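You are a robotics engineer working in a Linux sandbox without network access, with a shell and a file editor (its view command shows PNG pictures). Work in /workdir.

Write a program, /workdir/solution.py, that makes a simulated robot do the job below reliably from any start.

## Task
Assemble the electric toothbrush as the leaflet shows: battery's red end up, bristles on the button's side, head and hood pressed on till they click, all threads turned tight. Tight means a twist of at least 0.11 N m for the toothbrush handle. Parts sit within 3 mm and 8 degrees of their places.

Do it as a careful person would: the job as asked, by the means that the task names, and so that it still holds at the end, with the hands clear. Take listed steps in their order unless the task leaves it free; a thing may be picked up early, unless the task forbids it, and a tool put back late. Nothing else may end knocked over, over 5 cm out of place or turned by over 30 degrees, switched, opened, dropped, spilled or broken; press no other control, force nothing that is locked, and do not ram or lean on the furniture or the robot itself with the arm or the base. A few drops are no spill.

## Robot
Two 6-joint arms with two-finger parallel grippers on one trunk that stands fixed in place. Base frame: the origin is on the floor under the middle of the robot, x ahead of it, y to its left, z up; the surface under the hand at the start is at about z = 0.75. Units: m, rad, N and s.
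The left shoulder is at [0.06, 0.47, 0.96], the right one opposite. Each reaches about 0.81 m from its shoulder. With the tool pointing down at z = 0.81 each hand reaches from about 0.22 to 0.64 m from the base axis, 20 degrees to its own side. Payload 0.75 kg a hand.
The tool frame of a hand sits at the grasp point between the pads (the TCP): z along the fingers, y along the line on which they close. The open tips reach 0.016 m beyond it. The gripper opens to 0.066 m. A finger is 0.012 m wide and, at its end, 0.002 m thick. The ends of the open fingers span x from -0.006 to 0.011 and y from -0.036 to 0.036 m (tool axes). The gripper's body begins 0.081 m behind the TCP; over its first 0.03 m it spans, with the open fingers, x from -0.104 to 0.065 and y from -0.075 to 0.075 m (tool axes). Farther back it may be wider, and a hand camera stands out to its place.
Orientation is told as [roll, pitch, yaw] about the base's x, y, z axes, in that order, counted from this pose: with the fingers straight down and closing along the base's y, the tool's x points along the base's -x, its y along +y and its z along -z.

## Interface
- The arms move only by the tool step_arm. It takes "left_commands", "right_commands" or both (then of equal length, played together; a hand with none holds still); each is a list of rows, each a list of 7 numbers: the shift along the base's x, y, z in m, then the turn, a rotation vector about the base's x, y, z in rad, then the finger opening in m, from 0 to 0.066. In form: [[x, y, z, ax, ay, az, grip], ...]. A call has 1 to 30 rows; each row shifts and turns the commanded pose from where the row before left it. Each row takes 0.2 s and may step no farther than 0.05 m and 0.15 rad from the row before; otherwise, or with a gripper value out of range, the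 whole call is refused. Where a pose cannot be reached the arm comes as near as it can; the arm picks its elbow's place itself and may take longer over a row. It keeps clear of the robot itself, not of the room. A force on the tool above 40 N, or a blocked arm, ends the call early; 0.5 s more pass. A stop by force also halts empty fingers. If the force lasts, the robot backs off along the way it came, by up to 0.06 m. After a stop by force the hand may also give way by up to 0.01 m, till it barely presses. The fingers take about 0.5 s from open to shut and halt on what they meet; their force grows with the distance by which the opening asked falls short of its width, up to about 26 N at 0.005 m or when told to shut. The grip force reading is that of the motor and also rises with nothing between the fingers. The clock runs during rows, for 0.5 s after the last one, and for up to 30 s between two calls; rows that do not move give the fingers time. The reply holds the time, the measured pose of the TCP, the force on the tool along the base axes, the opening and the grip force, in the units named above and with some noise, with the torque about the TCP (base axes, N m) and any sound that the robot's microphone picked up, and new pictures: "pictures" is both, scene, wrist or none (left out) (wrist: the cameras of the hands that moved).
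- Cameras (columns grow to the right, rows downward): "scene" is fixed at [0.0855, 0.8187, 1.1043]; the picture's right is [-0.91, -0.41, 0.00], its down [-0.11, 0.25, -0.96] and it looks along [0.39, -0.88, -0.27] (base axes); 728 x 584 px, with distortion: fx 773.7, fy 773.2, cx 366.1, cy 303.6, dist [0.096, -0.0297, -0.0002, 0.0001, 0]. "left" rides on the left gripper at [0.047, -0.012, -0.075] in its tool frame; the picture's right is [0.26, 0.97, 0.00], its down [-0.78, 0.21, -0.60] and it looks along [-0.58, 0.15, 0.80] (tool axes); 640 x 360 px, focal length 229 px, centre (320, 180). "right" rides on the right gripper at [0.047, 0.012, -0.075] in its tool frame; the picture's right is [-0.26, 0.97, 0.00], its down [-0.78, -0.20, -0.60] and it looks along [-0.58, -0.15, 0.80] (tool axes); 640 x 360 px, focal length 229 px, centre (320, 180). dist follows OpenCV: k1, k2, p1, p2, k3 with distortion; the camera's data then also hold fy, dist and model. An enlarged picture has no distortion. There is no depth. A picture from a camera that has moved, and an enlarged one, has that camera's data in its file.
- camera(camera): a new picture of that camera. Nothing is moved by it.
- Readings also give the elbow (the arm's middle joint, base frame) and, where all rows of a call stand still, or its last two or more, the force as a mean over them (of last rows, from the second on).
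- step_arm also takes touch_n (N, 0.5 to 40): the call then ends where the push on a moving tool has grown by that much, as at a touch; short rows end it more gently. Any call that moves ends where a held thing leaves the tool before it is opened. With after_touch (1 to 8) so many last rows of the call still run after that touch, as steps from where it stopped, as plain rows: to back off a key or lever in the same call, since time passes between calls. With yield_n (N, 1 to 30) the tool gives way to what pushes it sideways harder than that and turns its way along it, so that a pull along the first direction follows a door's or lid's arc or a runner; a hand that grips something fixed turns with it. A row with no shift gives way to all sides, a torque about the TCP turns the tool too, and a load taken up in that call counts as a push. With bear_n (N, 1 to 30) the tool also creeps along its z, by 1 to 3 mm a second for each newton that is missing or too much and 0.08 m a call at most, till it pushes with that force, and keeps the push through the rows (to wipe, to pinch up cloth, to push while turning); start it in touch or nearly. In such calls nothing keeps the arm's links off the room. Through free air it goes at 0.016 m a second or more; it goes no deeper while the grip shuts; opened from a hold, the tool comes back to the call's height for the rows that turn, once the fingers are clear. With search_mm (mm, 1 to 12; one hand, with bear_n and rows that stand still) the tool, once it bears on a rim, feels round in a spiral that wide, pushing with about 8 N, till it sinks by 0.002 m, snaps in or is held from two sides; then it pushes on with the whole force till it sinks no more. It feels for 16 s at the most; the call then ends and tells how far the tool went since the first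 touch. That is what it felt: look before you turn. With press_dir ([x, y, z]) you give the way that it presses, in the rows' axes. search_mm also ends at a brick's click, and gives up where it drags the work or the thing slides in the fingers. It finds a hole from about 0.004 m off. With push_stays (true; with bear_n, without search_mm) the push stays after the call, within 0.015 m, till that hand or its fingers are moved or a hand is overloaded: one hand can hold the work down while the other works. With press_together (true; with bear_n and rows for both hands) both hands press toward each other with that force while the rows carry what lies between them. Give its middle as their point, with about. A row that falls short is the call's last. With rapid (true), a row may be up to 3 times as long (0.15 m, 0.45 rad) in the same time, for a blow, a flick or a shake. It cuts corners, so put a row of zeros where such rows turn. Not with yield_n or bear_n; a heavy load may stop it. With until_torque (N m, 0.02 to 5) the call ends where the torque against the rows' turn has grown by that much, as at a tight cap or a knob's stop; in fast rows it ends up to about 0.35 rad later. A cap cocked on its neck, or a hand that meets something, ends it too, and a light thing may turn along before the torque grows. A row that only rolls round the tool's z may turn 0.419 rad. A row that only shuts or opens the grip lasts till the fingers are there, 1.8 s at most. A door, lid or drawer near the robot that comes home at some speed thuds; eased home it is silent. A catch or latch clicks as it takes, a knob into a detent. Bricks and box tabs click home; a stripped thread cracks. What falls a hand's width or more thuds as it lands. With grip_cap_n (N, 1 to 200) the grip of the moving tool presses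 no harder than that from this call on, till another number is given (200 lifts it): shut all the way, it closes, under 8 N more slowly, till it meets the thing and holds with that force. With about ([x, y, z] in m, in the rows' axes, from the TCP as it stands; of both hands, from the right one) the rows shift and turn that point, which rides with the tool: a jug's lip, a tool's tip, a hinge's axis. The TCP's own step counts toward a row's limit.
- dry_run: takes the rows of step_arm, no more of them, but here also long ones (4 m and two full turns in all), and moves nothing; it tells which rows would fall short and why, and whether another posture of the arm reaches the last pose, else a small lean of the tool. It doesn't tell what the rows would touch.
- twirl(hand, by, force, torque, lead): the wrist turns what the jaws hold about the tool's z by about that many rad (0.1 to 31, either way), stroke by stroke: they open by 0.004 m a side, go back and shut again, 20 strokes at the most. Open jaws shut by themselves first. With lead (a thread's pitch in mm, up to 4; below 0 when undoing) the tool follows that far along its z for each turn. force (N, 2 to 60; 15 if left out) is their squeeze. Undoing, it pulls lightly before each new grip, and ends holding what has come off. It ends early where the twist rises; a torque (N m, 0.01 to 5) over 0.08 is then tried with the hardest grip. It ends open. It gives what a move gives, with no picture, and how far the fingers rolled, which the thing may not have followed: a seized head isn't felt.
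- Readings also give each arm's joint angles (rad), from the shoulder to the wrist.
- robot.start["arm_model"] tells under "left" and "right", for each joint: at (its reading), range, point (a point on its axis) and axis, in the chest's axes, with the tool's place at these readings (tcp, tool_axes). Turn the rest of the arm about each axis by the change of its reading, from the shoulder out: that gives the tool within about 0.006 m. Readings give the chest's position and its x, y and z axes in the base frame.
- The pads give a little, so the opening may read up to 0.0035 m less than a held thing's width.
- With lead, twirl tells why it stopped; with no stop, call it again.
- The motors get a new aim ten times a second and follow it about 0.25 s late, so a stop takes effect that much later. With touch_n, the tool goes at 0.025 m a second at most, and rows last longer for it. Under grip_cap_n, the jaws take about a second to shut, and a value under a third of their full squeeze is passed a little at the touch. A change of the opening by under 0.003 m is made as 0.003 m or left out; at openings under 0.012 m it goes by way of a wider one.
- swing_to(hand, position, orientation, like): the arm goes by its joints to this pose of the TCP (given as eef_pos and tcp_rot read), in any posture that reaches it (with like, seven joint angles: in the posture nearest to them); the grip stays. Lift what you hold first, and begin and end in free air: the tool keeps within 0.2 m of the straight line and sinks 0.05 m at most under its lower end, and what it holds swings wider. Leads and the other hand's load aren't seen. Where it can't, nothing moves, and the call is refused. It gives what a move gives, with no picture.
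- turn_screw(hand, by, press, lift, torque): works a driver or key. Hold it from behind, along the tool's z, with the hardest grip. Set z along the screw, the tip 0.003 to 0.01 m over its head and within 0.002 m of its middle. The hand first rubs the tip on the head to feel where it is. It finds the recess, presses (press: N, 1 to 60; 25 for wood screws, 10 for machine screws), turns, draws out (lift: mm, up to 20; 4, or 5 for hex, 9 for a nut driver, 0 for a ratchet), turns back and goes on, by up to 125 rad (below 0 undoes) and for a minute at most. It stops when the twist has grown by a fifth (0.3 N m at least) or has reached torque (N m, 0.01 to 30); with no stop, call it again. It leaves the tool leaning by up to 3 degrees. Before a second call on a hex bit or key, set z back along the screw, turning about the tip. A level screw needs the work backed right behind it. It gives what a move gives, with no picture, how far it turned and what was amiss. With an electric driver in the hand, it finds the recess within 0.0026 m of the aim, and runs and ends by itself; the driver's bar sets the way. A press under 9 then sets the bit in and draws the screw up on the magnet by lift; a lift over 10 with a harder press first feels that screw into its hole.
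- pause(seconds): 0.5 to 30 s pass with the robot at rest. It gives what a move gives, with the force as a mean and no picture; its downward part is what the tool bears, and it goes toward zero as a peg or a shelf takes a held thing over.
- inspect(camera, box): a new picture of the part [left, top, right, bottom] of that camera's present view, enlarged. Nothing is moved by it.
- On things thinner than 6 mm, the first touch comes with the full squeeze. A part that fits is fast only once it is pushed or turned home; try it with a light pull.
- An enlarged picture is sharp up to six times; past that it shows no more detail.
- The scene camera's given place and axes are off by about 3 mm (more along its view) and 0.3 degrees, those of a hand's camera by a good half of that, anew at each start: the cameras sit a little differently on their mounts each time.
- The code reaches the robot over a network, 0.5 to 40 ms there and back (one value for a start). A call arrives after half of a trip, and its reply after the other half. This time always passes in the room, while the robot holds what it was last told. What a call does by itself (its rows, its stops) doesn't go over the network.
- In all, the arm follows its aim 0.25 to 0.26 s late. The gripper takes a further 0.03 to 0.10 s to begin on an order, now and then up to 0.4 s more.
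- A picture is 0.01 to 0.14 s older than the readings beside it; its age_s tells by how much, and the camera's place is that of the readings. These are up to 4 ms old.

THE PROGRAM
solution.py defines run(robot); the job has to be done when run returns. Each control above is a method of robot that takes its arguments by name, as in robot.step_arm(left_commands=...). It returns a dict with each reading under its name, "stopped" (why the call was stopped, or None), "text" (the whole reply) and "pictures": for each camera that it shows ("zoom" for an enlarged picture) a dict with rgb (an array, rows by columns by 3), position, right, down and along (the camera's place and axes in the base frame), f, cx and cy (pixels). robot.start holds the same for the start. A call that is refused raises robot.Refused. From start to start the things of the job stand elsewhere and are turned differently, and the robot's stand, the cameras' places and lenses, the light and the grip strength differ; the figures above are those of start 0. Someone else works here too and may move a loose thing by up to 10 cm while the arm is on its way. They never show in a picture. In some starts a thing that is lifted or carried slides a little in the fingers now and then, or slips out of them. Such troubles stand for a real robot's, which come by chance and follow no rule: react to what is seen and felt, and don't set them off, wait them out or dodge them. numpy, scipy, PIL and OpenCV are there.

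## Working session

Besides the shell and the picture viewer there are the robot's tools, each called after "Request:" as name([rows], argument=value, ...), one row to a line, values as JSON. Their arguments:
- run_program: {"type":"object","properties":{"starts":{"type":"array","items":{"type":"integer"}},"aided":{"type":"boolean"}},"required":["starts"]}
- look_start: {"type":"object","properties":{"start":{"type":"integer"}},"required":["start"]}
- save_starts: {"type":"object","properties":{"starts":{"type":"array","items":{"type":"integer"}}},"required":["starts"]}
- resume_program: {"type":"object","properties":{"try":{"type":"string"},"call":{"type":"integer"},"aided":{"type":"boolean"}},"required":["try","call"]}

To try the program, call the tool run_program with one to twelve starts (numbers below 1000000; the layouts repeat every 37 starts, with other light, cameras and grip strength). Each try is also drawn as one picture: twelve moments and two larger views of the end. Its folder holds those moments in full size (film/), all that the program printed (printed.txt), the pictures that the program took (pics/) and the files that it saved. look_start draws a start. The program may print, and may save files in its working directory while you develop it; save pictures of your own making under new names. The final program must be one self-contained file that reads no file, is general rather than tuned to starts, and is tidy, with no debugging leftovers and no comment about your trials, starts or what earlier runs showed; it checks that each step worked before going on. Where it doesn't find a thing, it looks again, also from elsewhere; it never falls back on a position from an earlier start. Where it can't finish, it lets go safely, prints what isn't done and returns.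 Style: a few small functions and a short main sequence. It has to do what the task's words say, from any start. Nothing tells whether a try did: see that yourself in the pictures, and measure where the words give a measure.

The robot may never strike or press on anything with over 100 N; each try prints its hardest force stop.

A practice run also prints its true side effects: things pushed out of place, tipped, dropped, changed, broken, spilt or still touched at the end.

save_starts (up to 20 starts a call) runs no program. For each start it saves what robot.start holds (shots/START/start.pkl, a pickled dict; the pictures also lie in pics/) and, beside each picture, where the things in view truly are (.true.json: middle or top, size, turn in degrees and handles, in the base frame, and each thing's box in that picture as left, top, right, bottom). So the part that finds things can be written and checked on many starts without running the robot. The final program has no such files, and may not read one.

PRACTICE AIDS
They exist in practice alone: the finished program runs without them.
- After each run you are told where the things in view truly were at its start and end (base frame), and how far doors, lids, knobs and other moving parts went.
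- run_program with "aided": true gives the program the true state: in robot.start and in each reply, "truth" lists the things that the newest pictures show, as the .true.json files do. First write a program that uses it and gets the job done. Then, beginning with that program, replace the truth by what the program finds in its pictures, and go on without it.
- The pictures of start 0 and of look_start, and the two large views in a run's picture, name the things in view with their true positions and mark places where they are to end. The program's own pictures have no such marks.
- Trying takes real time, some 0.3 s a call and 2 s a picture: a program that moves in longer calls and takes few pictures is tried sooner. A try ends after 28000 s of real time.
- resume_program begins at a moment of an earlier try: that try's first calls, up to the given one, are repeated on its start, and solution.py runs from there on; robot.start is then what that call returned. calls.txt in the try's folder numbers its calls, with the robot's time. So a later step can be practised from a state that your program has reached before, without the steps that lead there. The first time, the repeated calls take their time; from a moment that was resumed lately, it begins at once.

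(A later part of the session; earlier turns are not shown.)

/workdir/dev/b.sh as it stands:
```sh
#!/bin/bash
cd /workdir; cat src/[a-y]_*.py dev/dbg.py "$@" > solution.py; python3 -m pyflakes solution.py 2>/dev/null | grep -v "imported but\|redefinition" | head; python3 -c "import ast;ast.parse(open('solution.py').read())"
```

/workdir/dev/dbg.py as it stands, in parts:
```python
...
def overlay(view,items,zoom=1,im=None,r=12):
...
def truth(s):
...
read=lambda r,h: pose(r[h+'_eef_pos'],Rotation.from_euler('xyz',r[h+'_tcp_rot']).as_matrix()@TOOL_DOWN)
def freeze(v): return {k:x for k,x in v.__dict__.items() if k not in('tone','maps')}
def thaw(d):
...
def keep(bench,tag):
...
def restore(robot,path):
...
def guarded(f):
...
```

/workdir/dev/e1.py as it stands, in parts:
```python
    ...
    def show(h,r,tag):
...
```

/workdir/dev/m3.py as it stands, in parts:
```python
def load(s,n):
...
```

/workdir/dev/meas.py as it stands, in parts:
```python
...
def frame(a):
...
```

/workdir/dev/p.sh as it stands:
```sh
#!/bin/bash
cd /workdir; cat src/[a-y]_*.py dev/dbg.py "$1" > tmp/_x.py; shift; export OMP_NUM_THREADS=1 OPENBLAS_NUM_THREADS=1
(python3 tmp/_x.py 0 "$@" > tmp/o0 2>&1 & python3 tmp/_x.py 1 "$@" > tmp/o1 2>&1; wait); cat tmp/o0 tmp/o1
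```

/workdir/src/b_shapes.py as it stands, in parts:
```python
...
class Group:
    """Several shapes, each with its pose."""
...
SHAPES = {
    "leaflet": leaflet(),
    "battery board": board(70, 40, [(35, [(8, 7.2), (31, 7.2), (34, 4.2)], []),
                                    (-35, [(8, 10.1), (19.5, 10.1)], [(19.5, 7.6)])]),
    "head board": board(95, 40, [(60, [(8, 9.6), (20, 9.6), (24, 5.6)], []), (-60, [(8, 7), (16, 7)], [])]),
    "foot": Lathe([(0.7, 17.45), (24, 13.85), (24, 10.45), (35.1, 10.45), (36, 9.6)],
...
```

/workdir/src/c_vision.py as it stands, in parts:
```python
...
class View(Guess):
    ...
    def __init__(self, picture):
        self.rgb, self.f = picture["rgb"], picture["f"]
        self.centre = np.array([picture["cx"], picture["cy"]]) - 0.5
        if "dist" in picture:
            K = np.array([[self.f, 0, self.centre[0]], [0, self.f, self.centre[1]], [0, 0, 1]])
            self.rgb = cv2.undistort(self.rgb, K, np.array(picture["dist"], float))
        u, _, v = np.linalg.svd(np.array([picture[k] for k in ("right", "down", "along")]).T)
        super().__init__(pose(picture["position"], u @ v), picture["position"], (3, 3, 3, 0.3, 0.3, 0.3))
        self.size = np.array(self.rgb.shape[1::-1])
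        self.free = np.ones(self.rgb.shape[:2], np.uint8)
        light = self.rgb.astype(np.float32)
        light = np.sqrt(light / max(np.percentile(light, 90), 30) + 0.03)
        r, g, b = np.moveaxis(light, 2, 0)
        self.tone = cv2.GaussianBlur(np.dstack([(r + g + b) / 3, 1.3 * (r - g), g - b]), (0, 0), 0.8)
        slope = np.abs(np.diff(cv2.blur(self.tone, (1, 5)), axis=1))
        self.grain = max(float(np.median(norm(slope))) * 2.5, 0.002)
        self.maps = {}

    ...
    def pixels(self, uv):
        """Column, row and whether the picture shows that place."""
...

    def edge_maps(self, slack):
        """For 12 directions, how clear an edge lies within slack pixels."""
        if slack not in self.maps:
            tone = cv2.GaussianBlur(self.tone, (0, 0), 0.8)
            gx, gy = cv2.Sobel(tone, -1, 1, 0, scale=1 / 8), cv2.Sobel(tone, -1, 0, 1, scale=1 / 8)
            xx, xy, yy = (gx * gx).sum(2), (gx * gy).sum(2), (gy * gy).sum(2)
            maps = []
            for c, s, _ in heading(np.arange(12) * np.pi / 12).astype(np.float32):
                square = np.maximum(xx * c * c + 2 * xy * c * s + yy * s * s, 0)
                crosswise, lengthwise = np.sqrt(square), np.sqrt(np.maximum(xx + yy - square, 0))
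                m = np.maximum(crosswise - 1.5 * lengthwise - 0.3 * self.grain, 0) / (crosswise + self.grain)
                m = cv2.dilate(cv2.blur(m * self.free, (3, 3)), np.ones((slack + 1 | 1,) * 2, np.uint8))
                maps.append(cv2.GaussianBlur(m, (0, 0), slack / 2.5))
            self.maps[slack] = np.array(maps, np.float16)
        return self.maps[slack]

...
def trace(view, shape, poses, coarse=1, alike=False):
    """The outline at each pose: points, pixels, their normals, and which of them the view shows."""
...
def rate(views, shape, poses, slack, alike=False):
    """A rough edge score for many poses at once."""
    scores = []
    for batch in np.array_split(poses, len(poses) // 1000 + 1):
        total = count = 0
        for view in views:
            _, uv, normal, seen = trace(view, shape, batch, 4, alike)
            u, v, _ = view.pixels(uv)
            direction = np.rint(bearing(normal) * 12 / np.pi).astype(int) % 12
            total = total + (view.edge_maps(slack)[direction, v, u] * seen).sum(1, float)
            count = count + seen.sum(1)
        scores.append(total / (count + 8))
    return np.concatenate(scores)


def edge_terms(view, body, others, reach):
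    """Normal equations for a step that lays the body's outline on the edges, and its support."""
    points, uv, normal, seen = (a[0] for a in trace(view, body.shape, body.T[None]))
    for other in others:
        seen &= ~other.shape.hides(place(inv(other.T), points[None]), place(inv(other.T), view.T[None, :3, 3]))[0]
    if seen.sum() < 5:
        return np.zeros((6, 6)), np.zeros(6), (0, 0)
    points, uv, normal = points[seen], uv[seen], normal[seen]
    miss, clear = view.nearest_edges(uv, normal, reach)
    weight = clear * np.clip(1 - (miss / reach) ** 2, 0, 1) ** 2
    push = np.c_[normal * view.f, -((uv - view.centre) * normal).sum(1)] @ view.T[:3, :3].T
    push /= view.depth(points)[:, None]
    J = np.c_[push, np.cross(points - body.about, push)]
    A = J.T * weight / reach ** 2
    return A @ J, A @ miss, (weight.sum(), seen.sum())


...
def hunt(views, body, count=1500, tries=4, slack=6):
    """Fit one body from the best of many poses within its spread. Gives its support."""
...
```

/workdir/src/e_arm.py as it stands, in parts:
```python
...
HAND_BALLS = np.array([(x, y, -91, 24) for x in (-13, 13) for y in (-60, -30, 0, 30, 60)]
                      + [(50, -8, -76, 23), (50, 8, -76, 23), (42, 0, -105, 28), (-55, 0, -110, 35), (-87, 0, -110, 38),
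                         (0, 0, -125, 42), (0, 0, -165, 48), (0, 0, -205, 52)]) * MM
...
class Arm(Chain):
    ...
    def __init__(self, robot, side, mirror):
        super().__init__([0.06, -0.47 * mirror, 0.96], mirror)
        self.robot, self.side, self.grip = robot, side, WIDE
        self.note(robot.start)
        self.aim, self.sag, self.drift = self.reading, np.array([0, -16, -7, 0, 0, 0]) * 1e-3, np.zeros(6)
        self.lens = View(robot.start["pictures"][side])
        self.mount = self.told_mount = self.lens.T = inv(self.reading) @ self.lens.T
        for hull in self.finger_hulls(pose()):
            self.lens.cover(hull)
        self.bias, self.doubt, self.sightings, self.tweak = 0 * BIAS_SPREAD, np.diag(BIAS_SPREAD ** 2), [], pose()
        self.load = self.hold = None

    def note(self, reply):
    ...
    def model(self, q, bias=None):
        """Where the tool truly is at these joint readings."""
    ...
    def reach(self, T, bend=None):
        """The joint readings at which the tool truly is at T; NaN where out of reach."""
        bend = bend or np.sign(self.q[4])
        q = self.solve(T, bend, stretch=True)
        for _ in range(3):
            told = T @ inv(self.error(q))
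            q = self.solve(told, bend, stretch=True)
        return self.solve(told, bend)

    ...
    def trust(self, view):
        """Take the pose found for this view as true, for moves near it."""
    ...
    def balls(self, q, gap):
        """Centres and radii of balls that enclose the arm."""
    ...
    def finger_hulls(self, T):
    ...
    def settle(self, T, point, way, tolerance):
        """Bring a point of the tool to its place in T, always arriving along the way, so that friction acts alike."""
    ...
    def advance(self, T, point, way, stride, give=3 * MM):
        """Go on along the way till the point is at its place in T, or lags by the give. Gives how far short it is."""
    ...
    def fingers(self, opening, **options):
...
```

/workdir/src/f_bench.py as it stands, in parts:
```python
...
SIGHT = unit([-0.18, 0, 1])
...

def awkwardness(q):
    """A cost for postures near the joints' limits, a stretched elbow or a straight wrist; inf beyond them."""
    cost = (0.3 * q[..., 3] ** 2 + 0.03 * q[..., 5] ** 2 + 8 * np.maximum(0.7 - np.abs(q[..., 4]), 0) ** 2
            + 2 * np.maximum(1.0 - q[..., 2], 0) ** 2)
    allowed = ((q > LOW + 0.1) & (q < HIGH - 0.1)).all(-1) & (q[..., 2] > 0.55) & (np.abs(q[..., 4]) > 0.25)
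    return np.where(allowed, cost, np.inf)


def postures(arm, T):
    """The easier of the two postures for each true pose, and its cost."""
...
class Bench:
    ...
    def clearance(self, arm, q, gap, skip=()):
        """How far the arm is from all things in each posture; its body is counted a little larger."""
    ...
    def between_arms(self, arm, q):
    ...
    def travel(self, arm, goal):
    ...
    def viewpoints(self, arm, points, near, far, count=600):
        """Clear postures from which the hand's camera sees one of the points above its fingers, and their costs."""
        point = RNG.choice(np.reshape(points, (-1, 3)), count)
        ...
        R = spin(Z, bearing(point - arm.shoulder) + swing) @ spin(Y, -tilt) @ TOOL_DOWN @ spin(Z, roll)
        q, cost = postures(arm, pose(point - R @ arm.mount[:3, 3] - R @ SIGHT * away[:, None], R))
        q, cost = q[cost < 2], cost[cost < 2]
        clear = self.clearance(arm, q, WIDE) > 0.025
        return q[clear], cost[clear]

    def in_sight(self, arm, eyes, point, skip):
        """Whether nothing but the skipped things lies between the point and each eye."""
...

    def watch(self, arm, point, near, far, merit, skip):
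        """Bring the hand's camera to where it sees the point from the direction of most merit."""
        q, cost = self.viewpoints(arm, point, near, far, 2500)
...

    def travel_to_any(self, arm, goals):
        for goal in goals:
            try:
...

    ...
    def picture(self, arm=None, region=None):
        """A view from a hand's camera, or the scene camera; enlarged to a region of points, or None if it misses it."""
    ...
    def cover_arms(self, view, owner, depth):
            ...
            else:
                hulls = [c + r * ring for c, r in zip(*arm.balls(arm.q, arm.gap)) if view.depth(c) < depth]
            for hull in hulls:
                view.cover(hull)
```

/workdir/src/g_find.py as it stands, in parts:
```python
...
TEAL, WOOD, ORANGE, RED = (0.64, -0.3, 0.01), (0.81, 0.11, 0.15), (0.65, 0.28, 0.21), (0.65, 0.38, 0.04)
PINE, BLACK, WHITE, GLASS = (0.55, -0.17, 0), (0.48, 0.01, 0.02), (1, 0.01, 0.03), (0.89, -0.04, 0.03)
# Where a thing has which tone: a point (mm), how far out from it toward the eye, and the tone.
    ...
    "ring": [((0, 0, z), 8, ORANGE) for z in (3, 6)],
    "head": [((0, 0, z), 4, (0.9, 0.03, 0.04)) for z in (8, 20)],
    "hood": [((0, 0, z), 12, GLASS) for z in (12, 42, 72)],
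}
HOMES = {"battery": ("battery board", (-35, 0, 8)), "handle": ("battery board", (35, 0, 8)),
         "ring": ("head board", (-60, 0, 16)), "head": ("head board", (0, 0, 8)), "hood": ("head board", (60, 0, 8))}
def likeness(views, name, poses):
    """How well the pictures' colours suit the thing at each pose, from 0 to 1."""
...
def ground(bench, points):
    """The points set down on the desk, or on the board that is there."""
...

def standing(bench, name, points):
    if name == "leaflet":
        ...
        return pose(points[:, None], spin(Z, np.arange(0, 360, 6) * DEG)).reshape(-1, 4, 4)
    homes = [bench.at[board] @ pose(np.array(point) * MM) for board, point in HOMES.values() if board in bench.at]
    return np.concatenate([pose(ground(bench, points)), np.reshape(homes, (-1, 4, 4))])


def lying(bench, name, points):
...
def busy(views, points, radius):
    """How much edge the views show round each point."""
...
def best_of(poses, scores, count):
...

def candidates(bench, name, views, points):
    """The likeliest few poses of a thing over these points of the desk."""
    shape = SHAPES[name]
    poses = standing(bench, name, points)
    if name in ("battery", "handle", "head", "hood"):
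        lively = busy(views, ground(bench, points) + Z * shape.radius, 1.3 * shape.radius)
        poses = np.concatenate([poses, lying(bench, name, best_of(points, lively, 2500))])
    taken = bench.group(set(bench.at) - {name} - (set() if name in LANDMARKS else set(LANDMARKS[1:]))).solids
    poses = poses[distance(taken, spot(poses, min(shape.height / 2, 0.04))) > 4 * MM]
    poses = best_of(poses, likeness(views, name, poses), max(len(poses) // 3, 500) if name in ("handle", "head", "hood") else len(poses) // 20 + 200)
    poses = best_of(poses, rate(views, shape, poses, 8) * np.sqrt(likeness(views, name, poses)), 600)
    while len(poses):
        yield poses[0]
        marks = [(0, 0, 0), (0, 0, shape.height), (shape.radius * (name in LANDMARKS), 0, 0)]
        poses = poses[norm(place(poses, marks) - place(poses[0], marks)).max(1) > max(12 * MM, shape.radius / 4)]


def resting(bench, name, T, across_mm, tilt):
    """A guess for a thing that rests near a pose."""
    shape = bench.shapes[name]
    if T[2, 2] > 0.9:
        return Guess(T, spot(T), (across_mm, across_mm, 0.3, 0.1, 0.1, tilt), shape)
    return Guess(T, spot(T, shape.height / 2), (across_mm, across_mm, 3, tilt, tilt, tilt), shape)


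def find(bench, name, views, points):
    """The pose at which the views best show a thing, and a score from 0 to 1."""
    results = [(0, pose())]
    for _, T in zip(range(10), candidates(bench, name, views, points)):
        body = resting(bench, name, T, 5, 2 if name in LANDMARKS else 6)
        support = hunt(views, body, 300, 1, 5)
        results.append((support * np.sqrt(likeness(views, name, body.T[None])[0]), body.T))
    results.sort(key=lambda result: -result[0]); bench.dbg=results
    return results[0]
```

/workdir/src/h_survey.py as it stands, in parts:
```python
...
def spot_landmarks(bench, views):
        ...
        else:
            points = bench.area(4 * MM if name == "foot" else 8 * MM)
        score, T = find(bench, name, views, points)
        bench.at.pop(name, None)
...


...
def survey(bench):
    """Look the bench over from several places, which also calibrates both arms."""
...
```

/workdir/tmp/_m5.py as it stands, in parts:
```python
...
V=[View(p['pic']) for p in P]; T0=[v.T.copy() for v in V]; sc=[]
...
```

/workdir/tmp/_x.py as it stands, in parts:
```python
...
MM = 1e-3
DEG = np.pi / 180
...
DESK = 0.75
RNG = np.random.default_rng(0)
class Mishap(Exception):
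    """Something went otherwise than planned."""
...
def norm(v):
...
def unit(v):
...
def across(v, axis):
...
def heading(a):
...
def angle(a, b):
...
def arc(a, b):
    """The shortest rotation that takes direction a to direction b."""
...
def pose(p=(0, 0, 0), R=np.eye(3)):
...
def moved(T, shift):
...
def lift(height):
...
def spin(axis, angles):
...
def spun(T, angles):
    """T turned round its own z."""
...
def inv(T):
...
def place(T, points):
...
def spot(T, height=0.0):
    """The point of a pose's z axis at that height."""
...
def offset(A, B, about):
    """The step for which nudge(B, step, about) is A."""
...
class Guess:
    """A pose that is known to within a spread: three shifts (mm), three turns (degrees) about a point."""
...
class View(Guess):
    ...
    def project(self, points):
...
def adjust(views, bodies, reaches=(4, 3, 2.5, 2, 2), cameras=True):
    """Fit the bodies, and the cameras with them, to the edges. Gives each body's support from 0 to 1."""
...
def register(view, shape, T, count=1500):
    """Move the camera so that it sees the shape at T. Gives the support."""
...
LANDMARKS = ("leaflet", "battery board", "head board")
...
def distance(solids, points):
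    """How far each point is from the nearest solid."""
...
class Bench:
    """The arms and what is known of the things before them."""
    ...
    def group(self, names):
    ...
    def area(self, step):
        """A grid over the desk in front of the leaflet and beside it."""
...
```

```bash
cd /workdir && python3 - <<'EOF'
s=open('src/c_vision.py').read()
s=s.replace('''        self.free = np.ones(self.rgb.shape[:2], np.uint8)
''','''        self.free, self.unclaimed = np.ones((2, *self.rgb.shape[:2]), np.uint8)
''')
s=s.replace('''    def edge_maps(self, slack):''','''    def claim(self, shape, T):
        """Keep the edges of a thing that is found from counting for any other."""
        _, uv, _, seen = trace(self, shape, T[None], 0.3)
        for point in np.rint(uv[seen]).astype(int).tolist():
            cv2.circle(self.unclaimed, point, 2, 0, -1)

    def edge_maps(self, slack):''')
s=s.replace("(view.edge_maps(slack)[direction, v, u] * seen)","(view.edge_maps(slack)[direction, v, u] * view.unclaimed[v, u] * seen)")
s=s.replace('''    weight = clear * np.clip(1 - (miss / reach) ** 2, 0, 1) ** 2
''','''    u, v, _ = view.pixels(uv)
    weight = clear * view.unclaimed[v, u] * np.clip(1 - (miss / reach) ** 2, 0, 1) ** 2
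''')
open('src/c_vision.py','w').write(s)
s=open('src/g_find.py').read()
s=s.replace('''    "head": [((0, 0, z), 4, (0.9, 0.03, 0.04)) for z in (8, 20)],
''','''    "head": [((0, 0, 8), 6, IVORY), ((0, 0, 20), 4, IVORY), ((0, -3, 55), 3, (0.78, -0.07, -0.04))],
''')
s=s.replace("PINE, BLACK, WHITE, GLASS = (0.55, -0.17, 0), (0.48, 0.01, 0.02), (1, 0.01, 0.03), (0.89, -0.04, 0.03)",
"PINE, BLACK = (0.55, -0.17, 0), (0.48, 0.01, 0.02)\nWHITE, IVORY, GLASS = (1, 0.01, 0.03), (0.88, 0.04, 0.05), (0.89, -0.04, 0.03)")
a=s.index('def candidates'); b=s.index('def resting')
s=s[:a]+'''def candidates(bench, name, views, points):
    """The likeliest poses of a thing over these points of the desk, each unlike those before."""
    shape, pale = bench.shapes[name], name in ("handle", "head", "hood")
    poses = standing(bench, name, points)
    if name in HOMES:
        lively = busy(views, ground(bench, points) + Z * shape.radius, 1.3 * shape.radius)
        poses = np.concatenate([poses, lying(bench, name, best_of(points, lively, 1800))])
    others = set(bench.at) - {name} - set(LANDMARKS[1:] * (name not in LANDMARKS))
    poses = poses[distance(bench.group(others).solids, spot(poses, min(shape.height / 2, 0.04))) > 4 * MM]
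    poses = best_of(poses, likeness(views, name, poses), len(poses) // (3 if pale else 20) + 200)
    if name == "head":
        poses = best_of(poses, rate(views, shape, poses, 8), 1000)
        poses = spun(poses[:, None], np.arange(8) * np.pi / 4).reshape(-1, 4, 4)
    if name in HOMES and HOMES[name][0] in bench.at:
        yield home(bench, name)
    poses = best_of(poses, rate(views, shape, poses, 8) * np.sqrt(likeness(views, name, poses)), 600)
    marks = [(0, 0, 0), (0, 0, shape.height), (shape.radius * (name in LANDMARKS), 0, 0)]
    while len(poses):
        yield poses[0]
        poses = poses[norm(place(poses, marks) - place(poses[0], marks)).max(1) > max(12 * MM, shape.radius / 4)]


'''+s[b:]
s=s.replace('''    homes = [bench.at[board] @ pose(np.array(point) * MM) for board, point in HOMES.values() if board in bench.at]
    return np.concatenate([pose(ground(bench, points)), np.reshape(homes, (-1, 4, 4))])
''','''    return pose(ground(bench, points))
''')
s=s.replace('''def standing(bench''','''def home(bench, name):
    board, point = HOMES[name]
    return bench.at[board] @ pose(np.array(point) * MM)


def standing(bench''')
a=s.index('def find(')
s=s[:a]+'''def find(bench, name, views, points):
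    """Scores from 0 to 1 with the poses at which the views may show a thing, the best first."""
    results = []
    for _, T in zip(range(10), candidates(bench, name, views, points)):
        body = resting(bench, name, T, 4, 2 if name in LANDMARKS else 6)
        support = hunt(views, body, 300, 1, 5)
        results.append((support * np.sqrt(likeness(views, name, body.T[None])[0]), body.T))
    return sorted(results, key=lambda result: -result[0])
'''
open('src/g_find.py','w').write(s)
s=open('src/h_survey.py').read()
s=s.replace("score, T = find(bench, name, views, points)","score, T = find(bench, name, views, points)[0]")
open('src/h_survey.py','w').write(s)
s=open('dev/dbg.py').read()
s=s.replace("if k not in('tone','maps')","if k not in('tone','maps','unclaimed')")
open('dev/dbg.py','w').write(s)
EOF
cat > dev/t2.py <<'EOF'
class R:
    Refused=KeyError
ims=[]
for f in sorted(glob.glob('runs/01[012]*/survey.pkl'))[int(sys.argv[1])::2]:
    s=int(f.split('start')[1].split('/')[0]); V,at=pickle.load(open(f,'rb')); V=[thaw(v) for v in V[1:]]
    r=R(); r.start=pickle.load(open(f'shots/{s%37}/start.pkl','rb')); b=Bench(r); th=truth(s); b.at=dict(at); t0=time.time(); out=f'{s:2d}'
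    for v in V: v.claim(b.group(b.at),pose())
    for n in ('ring','battery','handle','hood','head'):
        res=find(b,n,V,b.area(.005)); sc,T=res[0]; b.at[n]=T; c=spot(T,SHAPES[n].height/2)
        for v in V: v.claim(SHAPES[n],T)
        other=[x for x,U in res if norm(spot(U,SHAPES[n].height/2)-c)>.025]+[0]
        e=norm(c-th[n]['centre']) if n in th else 0
        out+=f' | {sc:.2f}/{other[0]:.2f} {e*1e3:3.0f}{"X" if e>.012 else " "}'
    print(out,round(time.time()-t0))
EOF
dev/p.sh dev/t2.py
```

```text
37 | 0.16/0.15   3  | 0.51/0.21   3  | 0.25/0.16  31X | 0.25/0.18 303X | 0.39/0.24   2  30
40 | 0.17/0.14 384X | 0.56/0.22   5  | 0.37/0.31   5  | 0.45/0.05   6  | 0.40/0.28   5  33
44 | 0.10/0.09   3  | 0.53/0.22   3  | 0.32/0.24   4  | 0.27/0.22   3  | 0.34/0.24   4  30
49 | 0.19/0.12   6  | 0.44/0.24   4  | 0.42/0.31   5  | 0.38/0.03   6  | 0.39/0.23   6  32
42 | 0.12/0.12   3  | 0.35/0.23   4  | 0.39/0.26   4  | 0.38/0.12   2  | 0.40/0.22   4  35
45 | 0.18/0.14 434X | 0.44/0.26   8  | 0.45/0.33   9  | 0.33/0.17   7  | 0.44/0.21   7  34
48 | 0.15/0.09   3  | 0.46/0.27   3  | 0.27/0.25   3  | 0.36/0.27   2  | 0.41/0.27   3  35
39 | 0.13/0.11   2  | 0.41/0.20   4  | 0.41/0.36   2  | 0.41/0.05   2  | 0.35/0.23   1  34
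41 | 0.13/0.11   3  | 0.42/0.19   5  | 0.32/0.28 550X | 0.30/0.02 568X | 0.41/0.22   3  32
47 | 0.16/0.11   5  | 0.43/0.19   6  | 0.37/0.27   7  | 0.30/0.09   6  | 0.25/0.24   5  33
52 | 0.14/0.05   6  | 0.43/0.23   6  | 0.48/0.35   5  | 0.36/0.25   5  | 0.40/0.26   5  32
43 | 0.17/0.13 420X | 0.52/0.23   8  | 0.39/0.27   9  | 0.40/0.05   8  | 0.33/0.23   8  35
46 | 0.12/0.09  11  | 0.35/0.22   7  | 0.38/0.28   9  | 0.40/0.03   5  | 0.24/0.19   6  34
```

```bash
cd /workdir && python3 - <<'EOF'
s=open('src/c_vision.py').read()
s=s.replace('''        self.free, self.unclaimed = np.ones((2, *self.rgb.shape[:2]), np.uint8)
''','''        self.free = np.ones(self.rgb.shape[:2], np.uint8)
''')
a=s.index('    def claim('); b=s.index('    def edge_maps')
s=s[:a]+s[b:]
s=s.replace(" * view.unclaimed[v, u] * seen)"," * seen)")
s=s.replace('''    u, v, _ = view.pixels(uv)
    weight = clear * view.unclaimed[v, u] * ''','''    weight = clear * ''')
open('src/c_vision.py','w').write(s)
s=open('dev/t2.py').read()
s=s.replace("    for v in V: v.claim(b.group(b.at),pose())\n","").replace("        for v in V: v.claim(SHAPES[n],T)\n","").replace("('ring','battery','handle','hood','head')","('ring','battery','head','handle','hood')")
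open('dev/t2.py','w').write(s)
EOF
dev/p.sh dev/t2.py
```

```text
37 | 0.39/0.16   3  | 0.58/0.22   2  | 0.44/0.25   2  | 0.43/0.32   2  | 0.32/0.31   4  29
40 | 0.51/0.24   5  | 0.67/0.26   5  | 0.50/0.33   5  | 0.47/0.37   5  | 0.50/0.36   6  34
44 | 0.45/0.00   3  | 0.65/0.05   3  | 0.43/0.34   4  | 0.50/0.42   4  | 0.43/0.28   3  30
49 | 0.55/0.00   6  | 0.58/0.24   4  | 0.52/0.28   6  | 0.55/0.39   5  | 0.50/0.09   6  36
42 | 0.46/0.00   3  | 0.49/0.23   4  | 0.46/0.21   4  | 0.49/0.37   4  | 0.31/0.09 141X 34
45 | 0.54/0.14   8  | 0.51/0.25   8  | 0.55/0.37   7  | 0.45/0.34   9  | 0.52/0.28   7  34
48 | 0.53/0.00   3  | 0.62/0.24   3  | 0.52/0.29   3  | 0.43/0.35   3  | 0.44/0.25   2  34
39 | 0.49/0.17   2  | 0.60/0.22   3  | 0.47/0.28   1  | 0.47/0.41   2  | 0.51/0.33   2  34
41 | 0.42/0.17   6  | 0.53/0.14   5  | 0.47/0.26   3  | 0.46/0.32   7  | 0.60/0.05   6  34
47 | 0.41/0.00   6  | 0.54/0.18   6  | 0.40/0.22   6  | 0.37/0.28   7  | 0.39/0.11   6  34
52 | 0.47/0.00   8  | 0.55/0.25   6  | 0.48/0.31   5  | 0.48/0.33   5  | 0.48/0.21   5  35
43 | 0.53/0.17   8  | 0.56/0.20   8  | 0.44/0.27   8  | 0.50/0.38   9  | 0.50/0.06   8  34
46 | 0.42/0.19   6  | 0.48/0.22   6  | 0.39/0.28   5  | 0.42/0.37   9  | 0.46/0.23   5  34
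```

```bash
cd /workdir && python3 - <<'EOF'
s=open('src/e_arm.py').read()
s=s.replace("        bend = bend or np.sign(self.q[4])\n","        bend = np.sign(self.q[4]) if bend is None else bend\n")
s=s.replace("        self.load = self.hold = None\n","        self.load = self.hold = None\n")
open('src/e_arm.py','w').write(s)
s=open('src/f_bench.py').read()
a=s.index('    def watch('); b=s.index('    def travel_to_any')
s=s[:a]+'''    def watch(self, arm, region, near, far, merit, skip):
        """Bring the hand's camera to where it sees a region of points from the direction of most merit."""
        point = region.mean(0)
        q, cost = self.viewpoints(arm, point, near, far, 3000)
        tools = arm.model(q)
        eyes = place(tools, arm.mount[:3, 3])
        shown = arm.lens.pixels(arm.lens.project(place(inv(tools), region)))[2].mean(1)
        cost += 0.2 * np.abs(q - arm.q).max(1) - merit(eyes - point) - 4 * shown
        cost += 2 * ~self.in_sight(arm, eyes, point, skip) + 10 * (self.between_arms(arm, q) < 0.02)
        self.travel_to_any(arm, q[np.argsort(cost)[:4]])

'''+s[b:]
s=s.replace('''        return q[clear], cost[clear]
''','''        return q[clear], cost[clear]
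''')
s=s.replace('''        q, cost = postures(arm, pose(point - R @ arm.mount[:3, 3] - R @ SIGHT * away[:, None], R))
''','''        sight = unit(SIGHT + RNG.normal(size=(count, 3)) * 0.07) * away[:, None]
        q, cost = postures(arm, pose(point, R) @ pose(-arm.mount[:3, 3] - sight))
''')
s=s.replace('''            else:
                hulls = [c + r * ring for c, r in zip(*arm.balls(arm.q, arm.gap)) if view.depth(c) < depth]
''','''            else:
                hulls = [c + r * ring for c, r in zip(*arm.balls(arm.q, arm.gap)) if r > 15 * MM] + arm.finger_hulls(arm.T)
                hulls = [hull for hull in hulls if view.depth(hull.mean(0)) < depth]
''')
s=s.replace('''def awkwardness(q):''','''def envelope(shape, T, low=0, high=np.inf):
    """Points round a part, between two heights."""
    heights = np.linspace(max(low, 0), min(high, shape.height), 3)[:, None, None]
    return place(T, (heights * Z + shape.radius * 1.1 * heading(np.arange(6) * np.pi / 3)).reshape(-1, 3))


def awkwardness(q):''')
open('src/f_bench.py','w').write(s)
EOF
cat > src/i_parts.py <<'EOF'


# ------------------------------------------------------ keeping track of parts

class Lost(Mishap):
    """A thing is not where it was thought to be."""


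def end_for_end(shape, T):
    return T @ pose(Z * shape.height, spin(X, np.pi))


def sight(bench, arm, name, reach=6):
    """Fit a resting thing in an enlarged picture. Gives the view if it shows the thing clearly."""
    shape = bench.shapes[name]
    view = bench.picture(arm, envelope(shape, bench.at[name]))
    if view is None:
        return None
    body = resting(bench, name, bench.at[name], 3, 4)
    hunt([view], body, 2500, 5, reach)
    support, = adjust([view], [body])
    LOG('sight', name, view, [body], support)
    if support > 0.33 and likeness([view], name, body.T[None])[0] > 0.2:
        bench.at[name] = body.T
        return view


def examine(bench, name):
    """Look at a loose part from two sides to be sure of it, and of which end is which."""
    shape, views = bench.shapes[name], []
    arm = min(bench.arms, key=lambda arm: norm(arm.shoulder - spot(bench.at[name])) + 9 * bool(arm.load))
    for _ in range(4):
        T = bench.at[name]
        before = [view.T[:3, 3] - spot(T) for view in views]
        bench.watch(arm, envelope(shape, T), 0.16, 0.24, lambda d: 1.5 * norm(across(unit(d), T[:3, 2])) ** 2 + np.min(
            [angle(d, b) for b in before] + [0 * d[:, 0] + 0.8], 0) * 2, [name])
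        view = sight(bench, arm, name)
        if view is None and not views:
            return False
        views += [view] * bool(view)
        fits = []
        for U in (bench.at[name], end_for_end(shape, bench.at[name]))[:1 + (name == "hood")]:
            body = resting(bench, name, U, 2, 3)
            if U[2, 2] < -0.9:
                body.root = resting(bench, name, bench.at[name], 2, 3).root
            fits.append((np.mean([hunt([view], body, 1000) for view in views]), body))
        fits.sort(key=lambda fit: -fit[0])
        adjust(views, [fits[0][1]], (8, 6, 4, 3, 2, 2))
        bench.at[name] = fits[0][1].T
        LOG('examine', name, view, [fits[0][1]], [round(f[0],2) for f in fits])
        if name != "hood" or len(views) > 1 and fits[0][0] - fits[1][0] > 0.035:
            break
    return True


def search(bench, name, views):
    """Find a loose part in the views, and check the likeliest places closely."""
    tried = []
    bench.at.pop(name, None)
    for score, T in find(bench, name, views, bench.area(5 * MM)):
        middle = spot(T, SHAPES[name].height / 2)
        if score > 0.15 and len(tried) < 3 and all(norm(middle - point) > 0.03 for point in tried):
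            tried.append(middle)
            bench.at[name] = T
            if examine(bench, name):
                return True
            del bench.at[name]
    return False


# ------------------------------------------------------------ choosing a grip

# The heights at which a part may be held, its thickness there, and the height of its seat above the desk (mm).
PARTS = {"foot": ((30,), 21, 0), "battery": ((41, 37), 14.2, 10), "handle": ((36, 28, 68), 27.5, 24),
         "ring": ((4.5,), 16.5, 107), "head": ((20, 15), 10, 115), "hood": ((48, 36, 64), 24, 99)}
SPINS = np.arange(48) * np.pi / 24
STAND_OFF = 45 * MM


def opening(name):
    return (PARTS[name][1] + 12) * MM


def grips(name):
    """The part's pose in the tool's frame for each way to hold it, and their costs."""
    tilt, height, depth = (a.ravel() for a in np.meshgrid(np.array([-90, -70, -55, -45, -30, 0, 20, 35, 45, 55, 62, 70, 80, 90]) * DEG,
                                                          PARTS[name][0], (5, 9, 12)))
    holds = pose((3 * X + depth[:, None] * Z) * MM, spin(Y, np.pi + tilt)) @ pose(-Z * height[:, None] * MM)
    cost = np.abs(tilt - 45 * DEG) + (tilt < 0) + 0.06 * depth + 0.015 * np.abs(height - PARTS[name][0][0])
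    fits = distance(SHAPES[name].solids, place(inv(holds), HAND_BALLS[:, :3])) > HAND_BALLS[:, 3] + 3 * MM
    return holds[fits.all(1)], cost[fits.all(1)]


def effort(bench, arm, name, parts, holds, rise):
    """What it costs to have the tool at each part pose with each hold, to rise from there and to draw back."""
    tools = parts @ inv(holds)
    shape, tools = tools.shape[:-2], tools.reshape(-1, 4, 4)
    q, cost = postures(arm, tools)
    back = -tools[:, :3, 2]
    for shift, spare in ((0 * back, 0), (back * STAND_OFF / 2, 2 * MM), (back * STAND_OFF, 6 * MM), (0 * back + Z * rise, 2 * MM)):
        k = np.flatnonzero(cost < 8)
        if len(k):
            there = arm.reach(moved(tools[k], shift[k]), np.sign(q[k, 4]))
            room = bench.clearance(arm, there, opening(name), [name]) - spare
            cost[k] += 0.4 * awkwardness(there) + np.where(room > 0, 0.6 * np.exp(-room / (3 * MM)), np.inf)
            cost[k] += np.where(np.abs(there - q[k]).max(1) < 0.8, 0, np.inf)
    return np.where(cost < 8, cost, np.inf).reshape(shape)


def efforts(bench, arm, name, T, rise=45 * MM):
    """The effort at a part's pose for every grip (rows) and every spin round the part (columns)."""
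    return effort(bench, arm, name, spun(T, SPINS), grips(name)[0][:, None], rise)


def seat(bench, name):
    return bench.at["foot"] @ lift(PARTS[name][2])


def headroom(bench, name):
    """How far above its seat a part is brought."""
    return bench.shapes["foot"].height - PARTS[name][2] * MM + 30 * MM


def choose_grip(bench, name, goal, rise):
    """The arm, and the part's pose in its tool, that best take a part to a goal; and the cost."""
    holds, liking = grips(name)
    best = np.inf, None, None
    for arm in bench.arms:
        take, put = efforts(bench, arm, name, bench.at[name]), efforts(bench, arm, name, goal, rise)
        cost = liking[:, None] + take + (put if name == "head" else put.min(1, keepdims=True))
        h, s = np.unravel_index(cost.argmin(), cost.shape)
        if cost[h, s] < best[0]:
            best = cost[h, s], arm, spun(holds[h], -SPINS[s])
    return best


# ---------------------------------------------------------- taking and placing

def grip_point(arm):
    """Where the held part's axis passes between the pads, in the tool's frame."""
    return spot(arm.hold, ((3 * X + 9 * Z) * MM - spot(arm.hold)) @ arm.hold[:3, 2])


def pick(bench, arm, name, hold):
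    def grasp():
        T = bench.at[name]
        return T @ inv(hold)

    planned = bench.at[name]
    arm.fingers(opening(name))
    bench.travel(arm, postures(arm, grasp() @ lift(-STAND_OFF / MM))[0])
    view = sight(bench, arm, name)
    if view is None:
        raise Lost(name)
    arm.trust(view)
    arm.hold = hold
    T, point = grasp(), grip_point(arm)
    way = T[:3, 2]
    arm.settle(moved(T, -way * 22 * MM), point, way, MM)
    short = arm.advance(T, point, way, 8 * MM)
    LOG('grasp', name, miss=arm.miss(T, point) * 1e3, turn=offset(T, arm.T, point)[3:] / DEG)
    arm.fingers(0)
    LOG('gap', name, gap=arm.gap * 1e3, force=arm.reply[arm.side + '_grasp_force'])
    if not -5 < arm.gap / MM - PARTS[name][1] < 4:
        raise Lost(name)
    arm.hold, arm.load = inv(arm.T) @ bench.at.pop(name), name
    arm.advance(moved(arm.T, Z * 8 * MM), point, Z, 3 * MM, 20 * MM)
    arm.advance(moved(arm.T, Z * 36 * MM), point, Z, 9 * MM, 20 * MM)


def held(arm, slide):
    """A guess for the part in the hand, which may have slid by some millimetres."""
    T = arm.T @ arm.hold
    side = unit(across(arm.T[:3, 1], T[:3, 2]))
    axes = np.stack([np.cross(side, T[:3, 2]), side, T[:3, 2]], 1)
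    return Guess(T, place(arm.T, grip_point(arm)), (slide, 0.7, slide, 1, 1.5 * slide, 1), SHAPES[arm.load], axes)


def check_load(bench, arm):
    """See how the part lies in the fingers."""
    view = bench.picture(arm, envelope(SHAPES[arm.load], arm.T @ arm.hold))
    for slide in (1.5, 5):
        body = held(arm, slide)
        support = hunt([view], body, 1000 * int(slide + 1), 5, 8)
        LOG('load', arm.load, view, [body], support, change=offset(body.T, body.expected, body.about) * np.repeat([1e3, 1 / DEG], 3))
        if support > 0.4:
            break
    if support > 0.3:
        arm.hold = inv(arm.T) @ body.T


def measure(bench, arm):
    """See, with both hands' cameras, how the held part stands to the toothbrush."""
    stack = bench.shapes["foot"]
    part, base = held(arm, 1.5), resting(bench, "foot", bench.at["foot"], 2, 0.1)
    low = min(spot(part.T)[2] - DESK, stack.height) - 35 * MM
    region = np.vstack([envelope(part.shape, part.T, high=50 * MM), envelope(stack, base.T, low)])
    views = [bench.picture(a, region) for a in (arm, bench.other(arm))]
    for view in views:
        register(view, Group([(part.shape, part.T), (stack, base.T)]), pose())
    supports = adjust(views, [part, base], (12, 9, 7, 5, 4, 3, 2.5, 2, 2))
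    arm.trust(views[0])
    change = offset(inv(arm.T) @ part.T, arm.hold, grip_point(arm)) * np.repeat([1e3, 1 / DEG], 3)
    arm.hold, bench.at["foot"] = inv(arm.T) @ part.T, base.T
    for view in views:
        LOG('measure', arm.load, view, [part, base], supports, **({} if view is views[0] else dict(change=change, off=(spot(part.T) - spot(base.T)) * 1e3, tilt=part.T[:2, 2] / DEG)))
    return supports


def upright_at(arm, T):
    """The tool's pose, near its present one, that has the held part at T; round parts may be spun."""
    now = arm.T @ arm.hold
    if arm.load == "head":
        return T @ inv(arm.hold)
    return pose(spot(T), arc(now[:3, 2], T[:3, 2]) @ now[:3, :3]) @ inv(arm.hold)


def carry(bench, arm, goal, rise):
    """Bring the held part over its goal."""
    parts = spun(goal, SPINS[:1 if arm.load == "head" else None])
    cost = effort(bench, arm, arm.load, parts, arm.hold, rise)
    if np.isinf(cost.min()):
        raise Mishap(f"the {arm.load} cannot be put in its place as it is held")
    return postures(arm, moved(parts[cost.argmin()], Z * rise) @ inv(arm.hold))[0]


def align(bench, arm, height):
    """Hold the part upright on the toothbrush's axis, with its lower end at this height above the desk."""
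    for _ in range(5):
        supports = measure(bench, arm)
        if min(supports) < 0.2:
            raise Lost("foot" if supports[1] < supports[0] else arm.load)
        T, tip = upright_at(arm, bench.at["foot"] @ lift(height)), spot(arm.hold)
        miss = arm.miss(T, tip)
        if norm(miss[:2]) < 0.5 * MM and abs(miss[2]) < 3 * MM and norm(offset(T, arm.T, tip)[3:]) < 1.5 * DEG:
            return
        arm.settle(T, tip, -Z, 0.25 * MM)


def let_go(bench, arm):
    name, arm.load = arm.load, None
    arm.fingers(opening(name))
    arm.shift(-arm.T[:3, 2] * STAND_OFF)


def bring(bench, arm):
    """Carry the held part over the toothbrush, with the other hand's camera watching from the side."""
    name, top = arm.load, bench.shapes["foot"].height
    bench.travel(arm, carry(bench, arm, seat(bench, name), headroom(bench, name)))
    own = across(place(arm.T, arm.mount[:3, 3]) - spot(bench.at["foot"]), Z)
    region = envelope(SHAPES[name], bench.at["foot"] @ pose(Z * (top - 20 * MM)), high=70 * MM)
    bench.watch(bench.other(arm), region, 0.2, 0.33, lambda d: 3 * np.abs(np.cross(unit(own), unit(d))[:, 2]) - 4 * norm(d), ["foot"])
    check_load(bench, arm)
EOF
cat >> dev/dbg.py <<'EOF'
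PICS=[]; QUIET=set()
def LOG(tag,name,view=None,bodies=(),value=None,**kw):
    f=lambda v: np.round(np.array(v,float),2 if np.abs(v).max()<1.001 else 1).tolist()
    if view is not None:
        n=len(PICS); PICS.append(1)
        im=overlay(view,[(b.shape,b.T) for b in bodies],r=14); cv2.putText(im,f'{n} {tag} {name}',(5,20),0,.7,(0,255,255),2); cv2.imwrite(f'v{n:03d}.jpg',im)
        pickle.dump((freeze(view),[(b.T,b.expected) for b in bodies]),open(f'v{n:03d}.pkl','wb'))
    open('log.txt','a').write(' '.join([str(len(PICS)-1) if view is not None else '-',tag,name]+([str(f(value))] if value is not None else [])+[f'{k}={f(v)}'.replace(' ','') for k,v in kw.items()])+'\n')
EOF
cat > dev/e9.py <<'EOF'
def main(robot):
    bench=restore(robot,f'/workdir/runs/013_start{START}/keep_survey.pkl')
    for a in bench.arms: a.note(robot.start)
    name='battery'
    examine(bench,name)
    cost,arm,hold=choose_grip(bench,name,seat(bench,name),headroom(bench,name)); LOG('plan',arm.side,cost=cost,hold=hold[:3,2:].T*[[1],[1e3]])
    pick(bench,arm,name,hold); check_load(bench,arm); keep(bench,'picked')
    bring(bench,arm); align(bench,arm,41); keep(bench,'aligned')
    T=upright_at(arm,bench.at['foot']@lift(0)); short=arm.advance(T,spot(arm.hold),-Z,4*MM); LOG('short',name,short=short*1e3)
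    measure(bench,arm)
    let_go(bench,arm); bench.picture(bench.other(arm),envelope(SHAPES['foot'],bench.at['foot']@lift(20)))
START=49
run=guarded(main)
EOF
dev/b.sh dev/e9.py
```

```text
(no output)
```

Request:
resume_program(try="013_start49", call=27, aided=true)

```text
start 49: the program ran to its end; ended at 114 s after 68 calls; force stops 0; side effects: none; picture: runs/014_start49/film.png
truly, at the start (base frame, m): toothbrush foot middle [0.515, -0.012, 0.768], turned -79.0 degrees; toothbrush battery middle [0.429, 0.125, 0.783], turned -31.0 degrees; colour ring middle [0.474, -0.092, 0.77], turned -94.0 degrees; toothbrush handle middle [0.481, 0.13, 0.771], turned -130.0 degrees; brush head middle [0.469, -0.152, 0.79], turned -94.0 degrees; toothbrush hood middle [0.507, -0.153, 0.77], turned -111.0 degrees; battery board middle [0.461, 0.14, 0.767], turned -118.0 degrees; brush head board middle [0.47, -0.152, 0.762], turned -94.0 degrees; toothbrush leaflet middle [0.665, -0.01, 0.883], turned -90.0 degrees; right desk drawer middle [0.49, -0.003, 0.649], slid to 0.0 (shut 0.0, open 0.35)
truly, at the end (base frame, m): toothbrush foot middle [0.513, -0.016, 0.768], turned -79.0 degrees; toothbrush battery middle [0.506, -0.021, 0.805], turned -69.0 degrees; colour ring middle [0.474, -0.092, 0.77], turned -94.0 degrees; toothbrush handle middle [0.481, 0.13, 0.771], turned -130.0 degrees; brush head middle [0.469, -0.152, 0.79], turned -94.0 degrees; toothbrush hood middle [0.507, -0.153, 0.77], turned -111.0 degrees; battery board middle [0.461, 0.14, 0.767], turned -118.0 degrees; brush head board middle [0.47, -0.152, 0.762], turned -94.0 degrees; toothbrush leaflet middle [0.665, -0.01, 0.883], turned -90.0 degrees; right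 desk drawer middle [0.49, -0.003, 0.649], slid to 0.0 (shut 0.0, open 0.35); crumpled tissue middle [0.722, 0.319, 0.757], its own corners [[0.655, 0.332, 0.76], [0.708, 0.255, 0.758], [0.788, 0.299, 0.756], [0.753, 0.386, 0.755]], 74% lying open
truly, parts that move: right desk drawer slides from 0 (shut) to 350 (open) mm: 0 at the start, 0 to 0 on the way, 0 at the end; left desk drawer slides from 0 (shut) to 350 (open) mm: 0 at the start, 0 to 0 on the way, 0 at the end; laptop lid turns from 0 (shut) to 135 (open) degrees: -0 at the start, -0 to -0 on the way, -0 at the end
[picked @52]
[aligned @88]
```

```bash
cd /workdir && cat > dev/show.sh <<'EOF'
#!/bin/bash
# show.sh run cols n1 n2 ... : tile logged views
cd /workdir; python3 - "$@" <<'EOF2'
import sys,cv2,glob,numpy as np
run=glob.glob('runs/'+sys.argv[1]+'*')[0]; cols=int(sys.argv[2]); ns=[int(a) for a in sys.argv[3:]]
fs=[f'{run}/v{n:03d}.jpg' for n in ns] if ns else sorted(glob.glob(run+'/v*.jpg'))
W=min(1500//cols,728); ims=[cv2.imread(f) for f in fs]; ims=[cv2.resize(i,(W,W*9//16),interpolation=cv2.INTER_AREA) for i in ims]; ims+=[ims[0]*0]*(-len(ims)%cols)
cv2.imwrite('tmp/a.png',np.vstack([np.hstack(ims[i:i+cols]) for i in range(0,len(ims),cols)]))
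EOF2
EOF
chmod +x dev/show.sh; cat runs/014_start49/log.txt; dev/show.sh 014 3
```

```text
0 sight battery 0.61
1 examine battery [0.61]
- plan right cost=1.3 hold=[[-0.6,0.0,-0.8],[26.5,0.0,38.6]]
2 sight battery 0.54
- grasp battery miss=[0.25,-0.18,0.71] turn=[0.24,0.27,0.49]
- gap battery gap=12.5 force=32.9
3 load battery 0.57 change=[0.2,-0.3,0.2,-0.4,1.7,-0.1]
4 load battery 0.54 change=[-0.77,-0.4,0.22,0.14,0.07,0.0]
5 measure battery [0.63, 0.59]
6 measure battery [0.63, 0.59] change=[0.41,0.06,-0.98,0.31,-0.66,-0.17] off=[3.7,-2.4,61.6] tilt=[-0.74,-0.21]
7 measure battery [0.61, 0.66]
8 measure battery [0.61, 0.66] change=[0.4,0.26,-0.75,0.24,-0.6,-0.16] off=[1.6,-0.2,40.1] tilt=[-0.48,0.49]
9 measure battery [0.62, 0.65]
10 measure battery [0.62, 0.65] change=[0.18,-0.18,-0.36,0.09,-0.18,-0.03] off=[1.0,2.4,41.5] tilt=[-0.73,0.57]
11 measure battery [0.27, 0.64]
12 measure battery [0.27, 0.64] change=[1.2,-1.4,-1.7,0.2,1.7,-0.1] off=[0.5,0.2,44.1] tilt=[1.6,0.7]
13 measure battery [0.24, 0.67]
14 measure battery [0.24, 0.67] change=[-0.35,-0.01,0.03,0.59,0.9,-0.45] off=[-0.5,-0.4,41.2] tilt=[0.62,0.96]
- short battery short=36.3
15 measure battery [0.63, 0.67]
16 measure battery [0.63, 0.67] change=[-1.1,1.7,1.1,-0.7,-1.9,0.4] off=[2.3,2.7,36.4] tilt=[-1.7,-1.5]
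```

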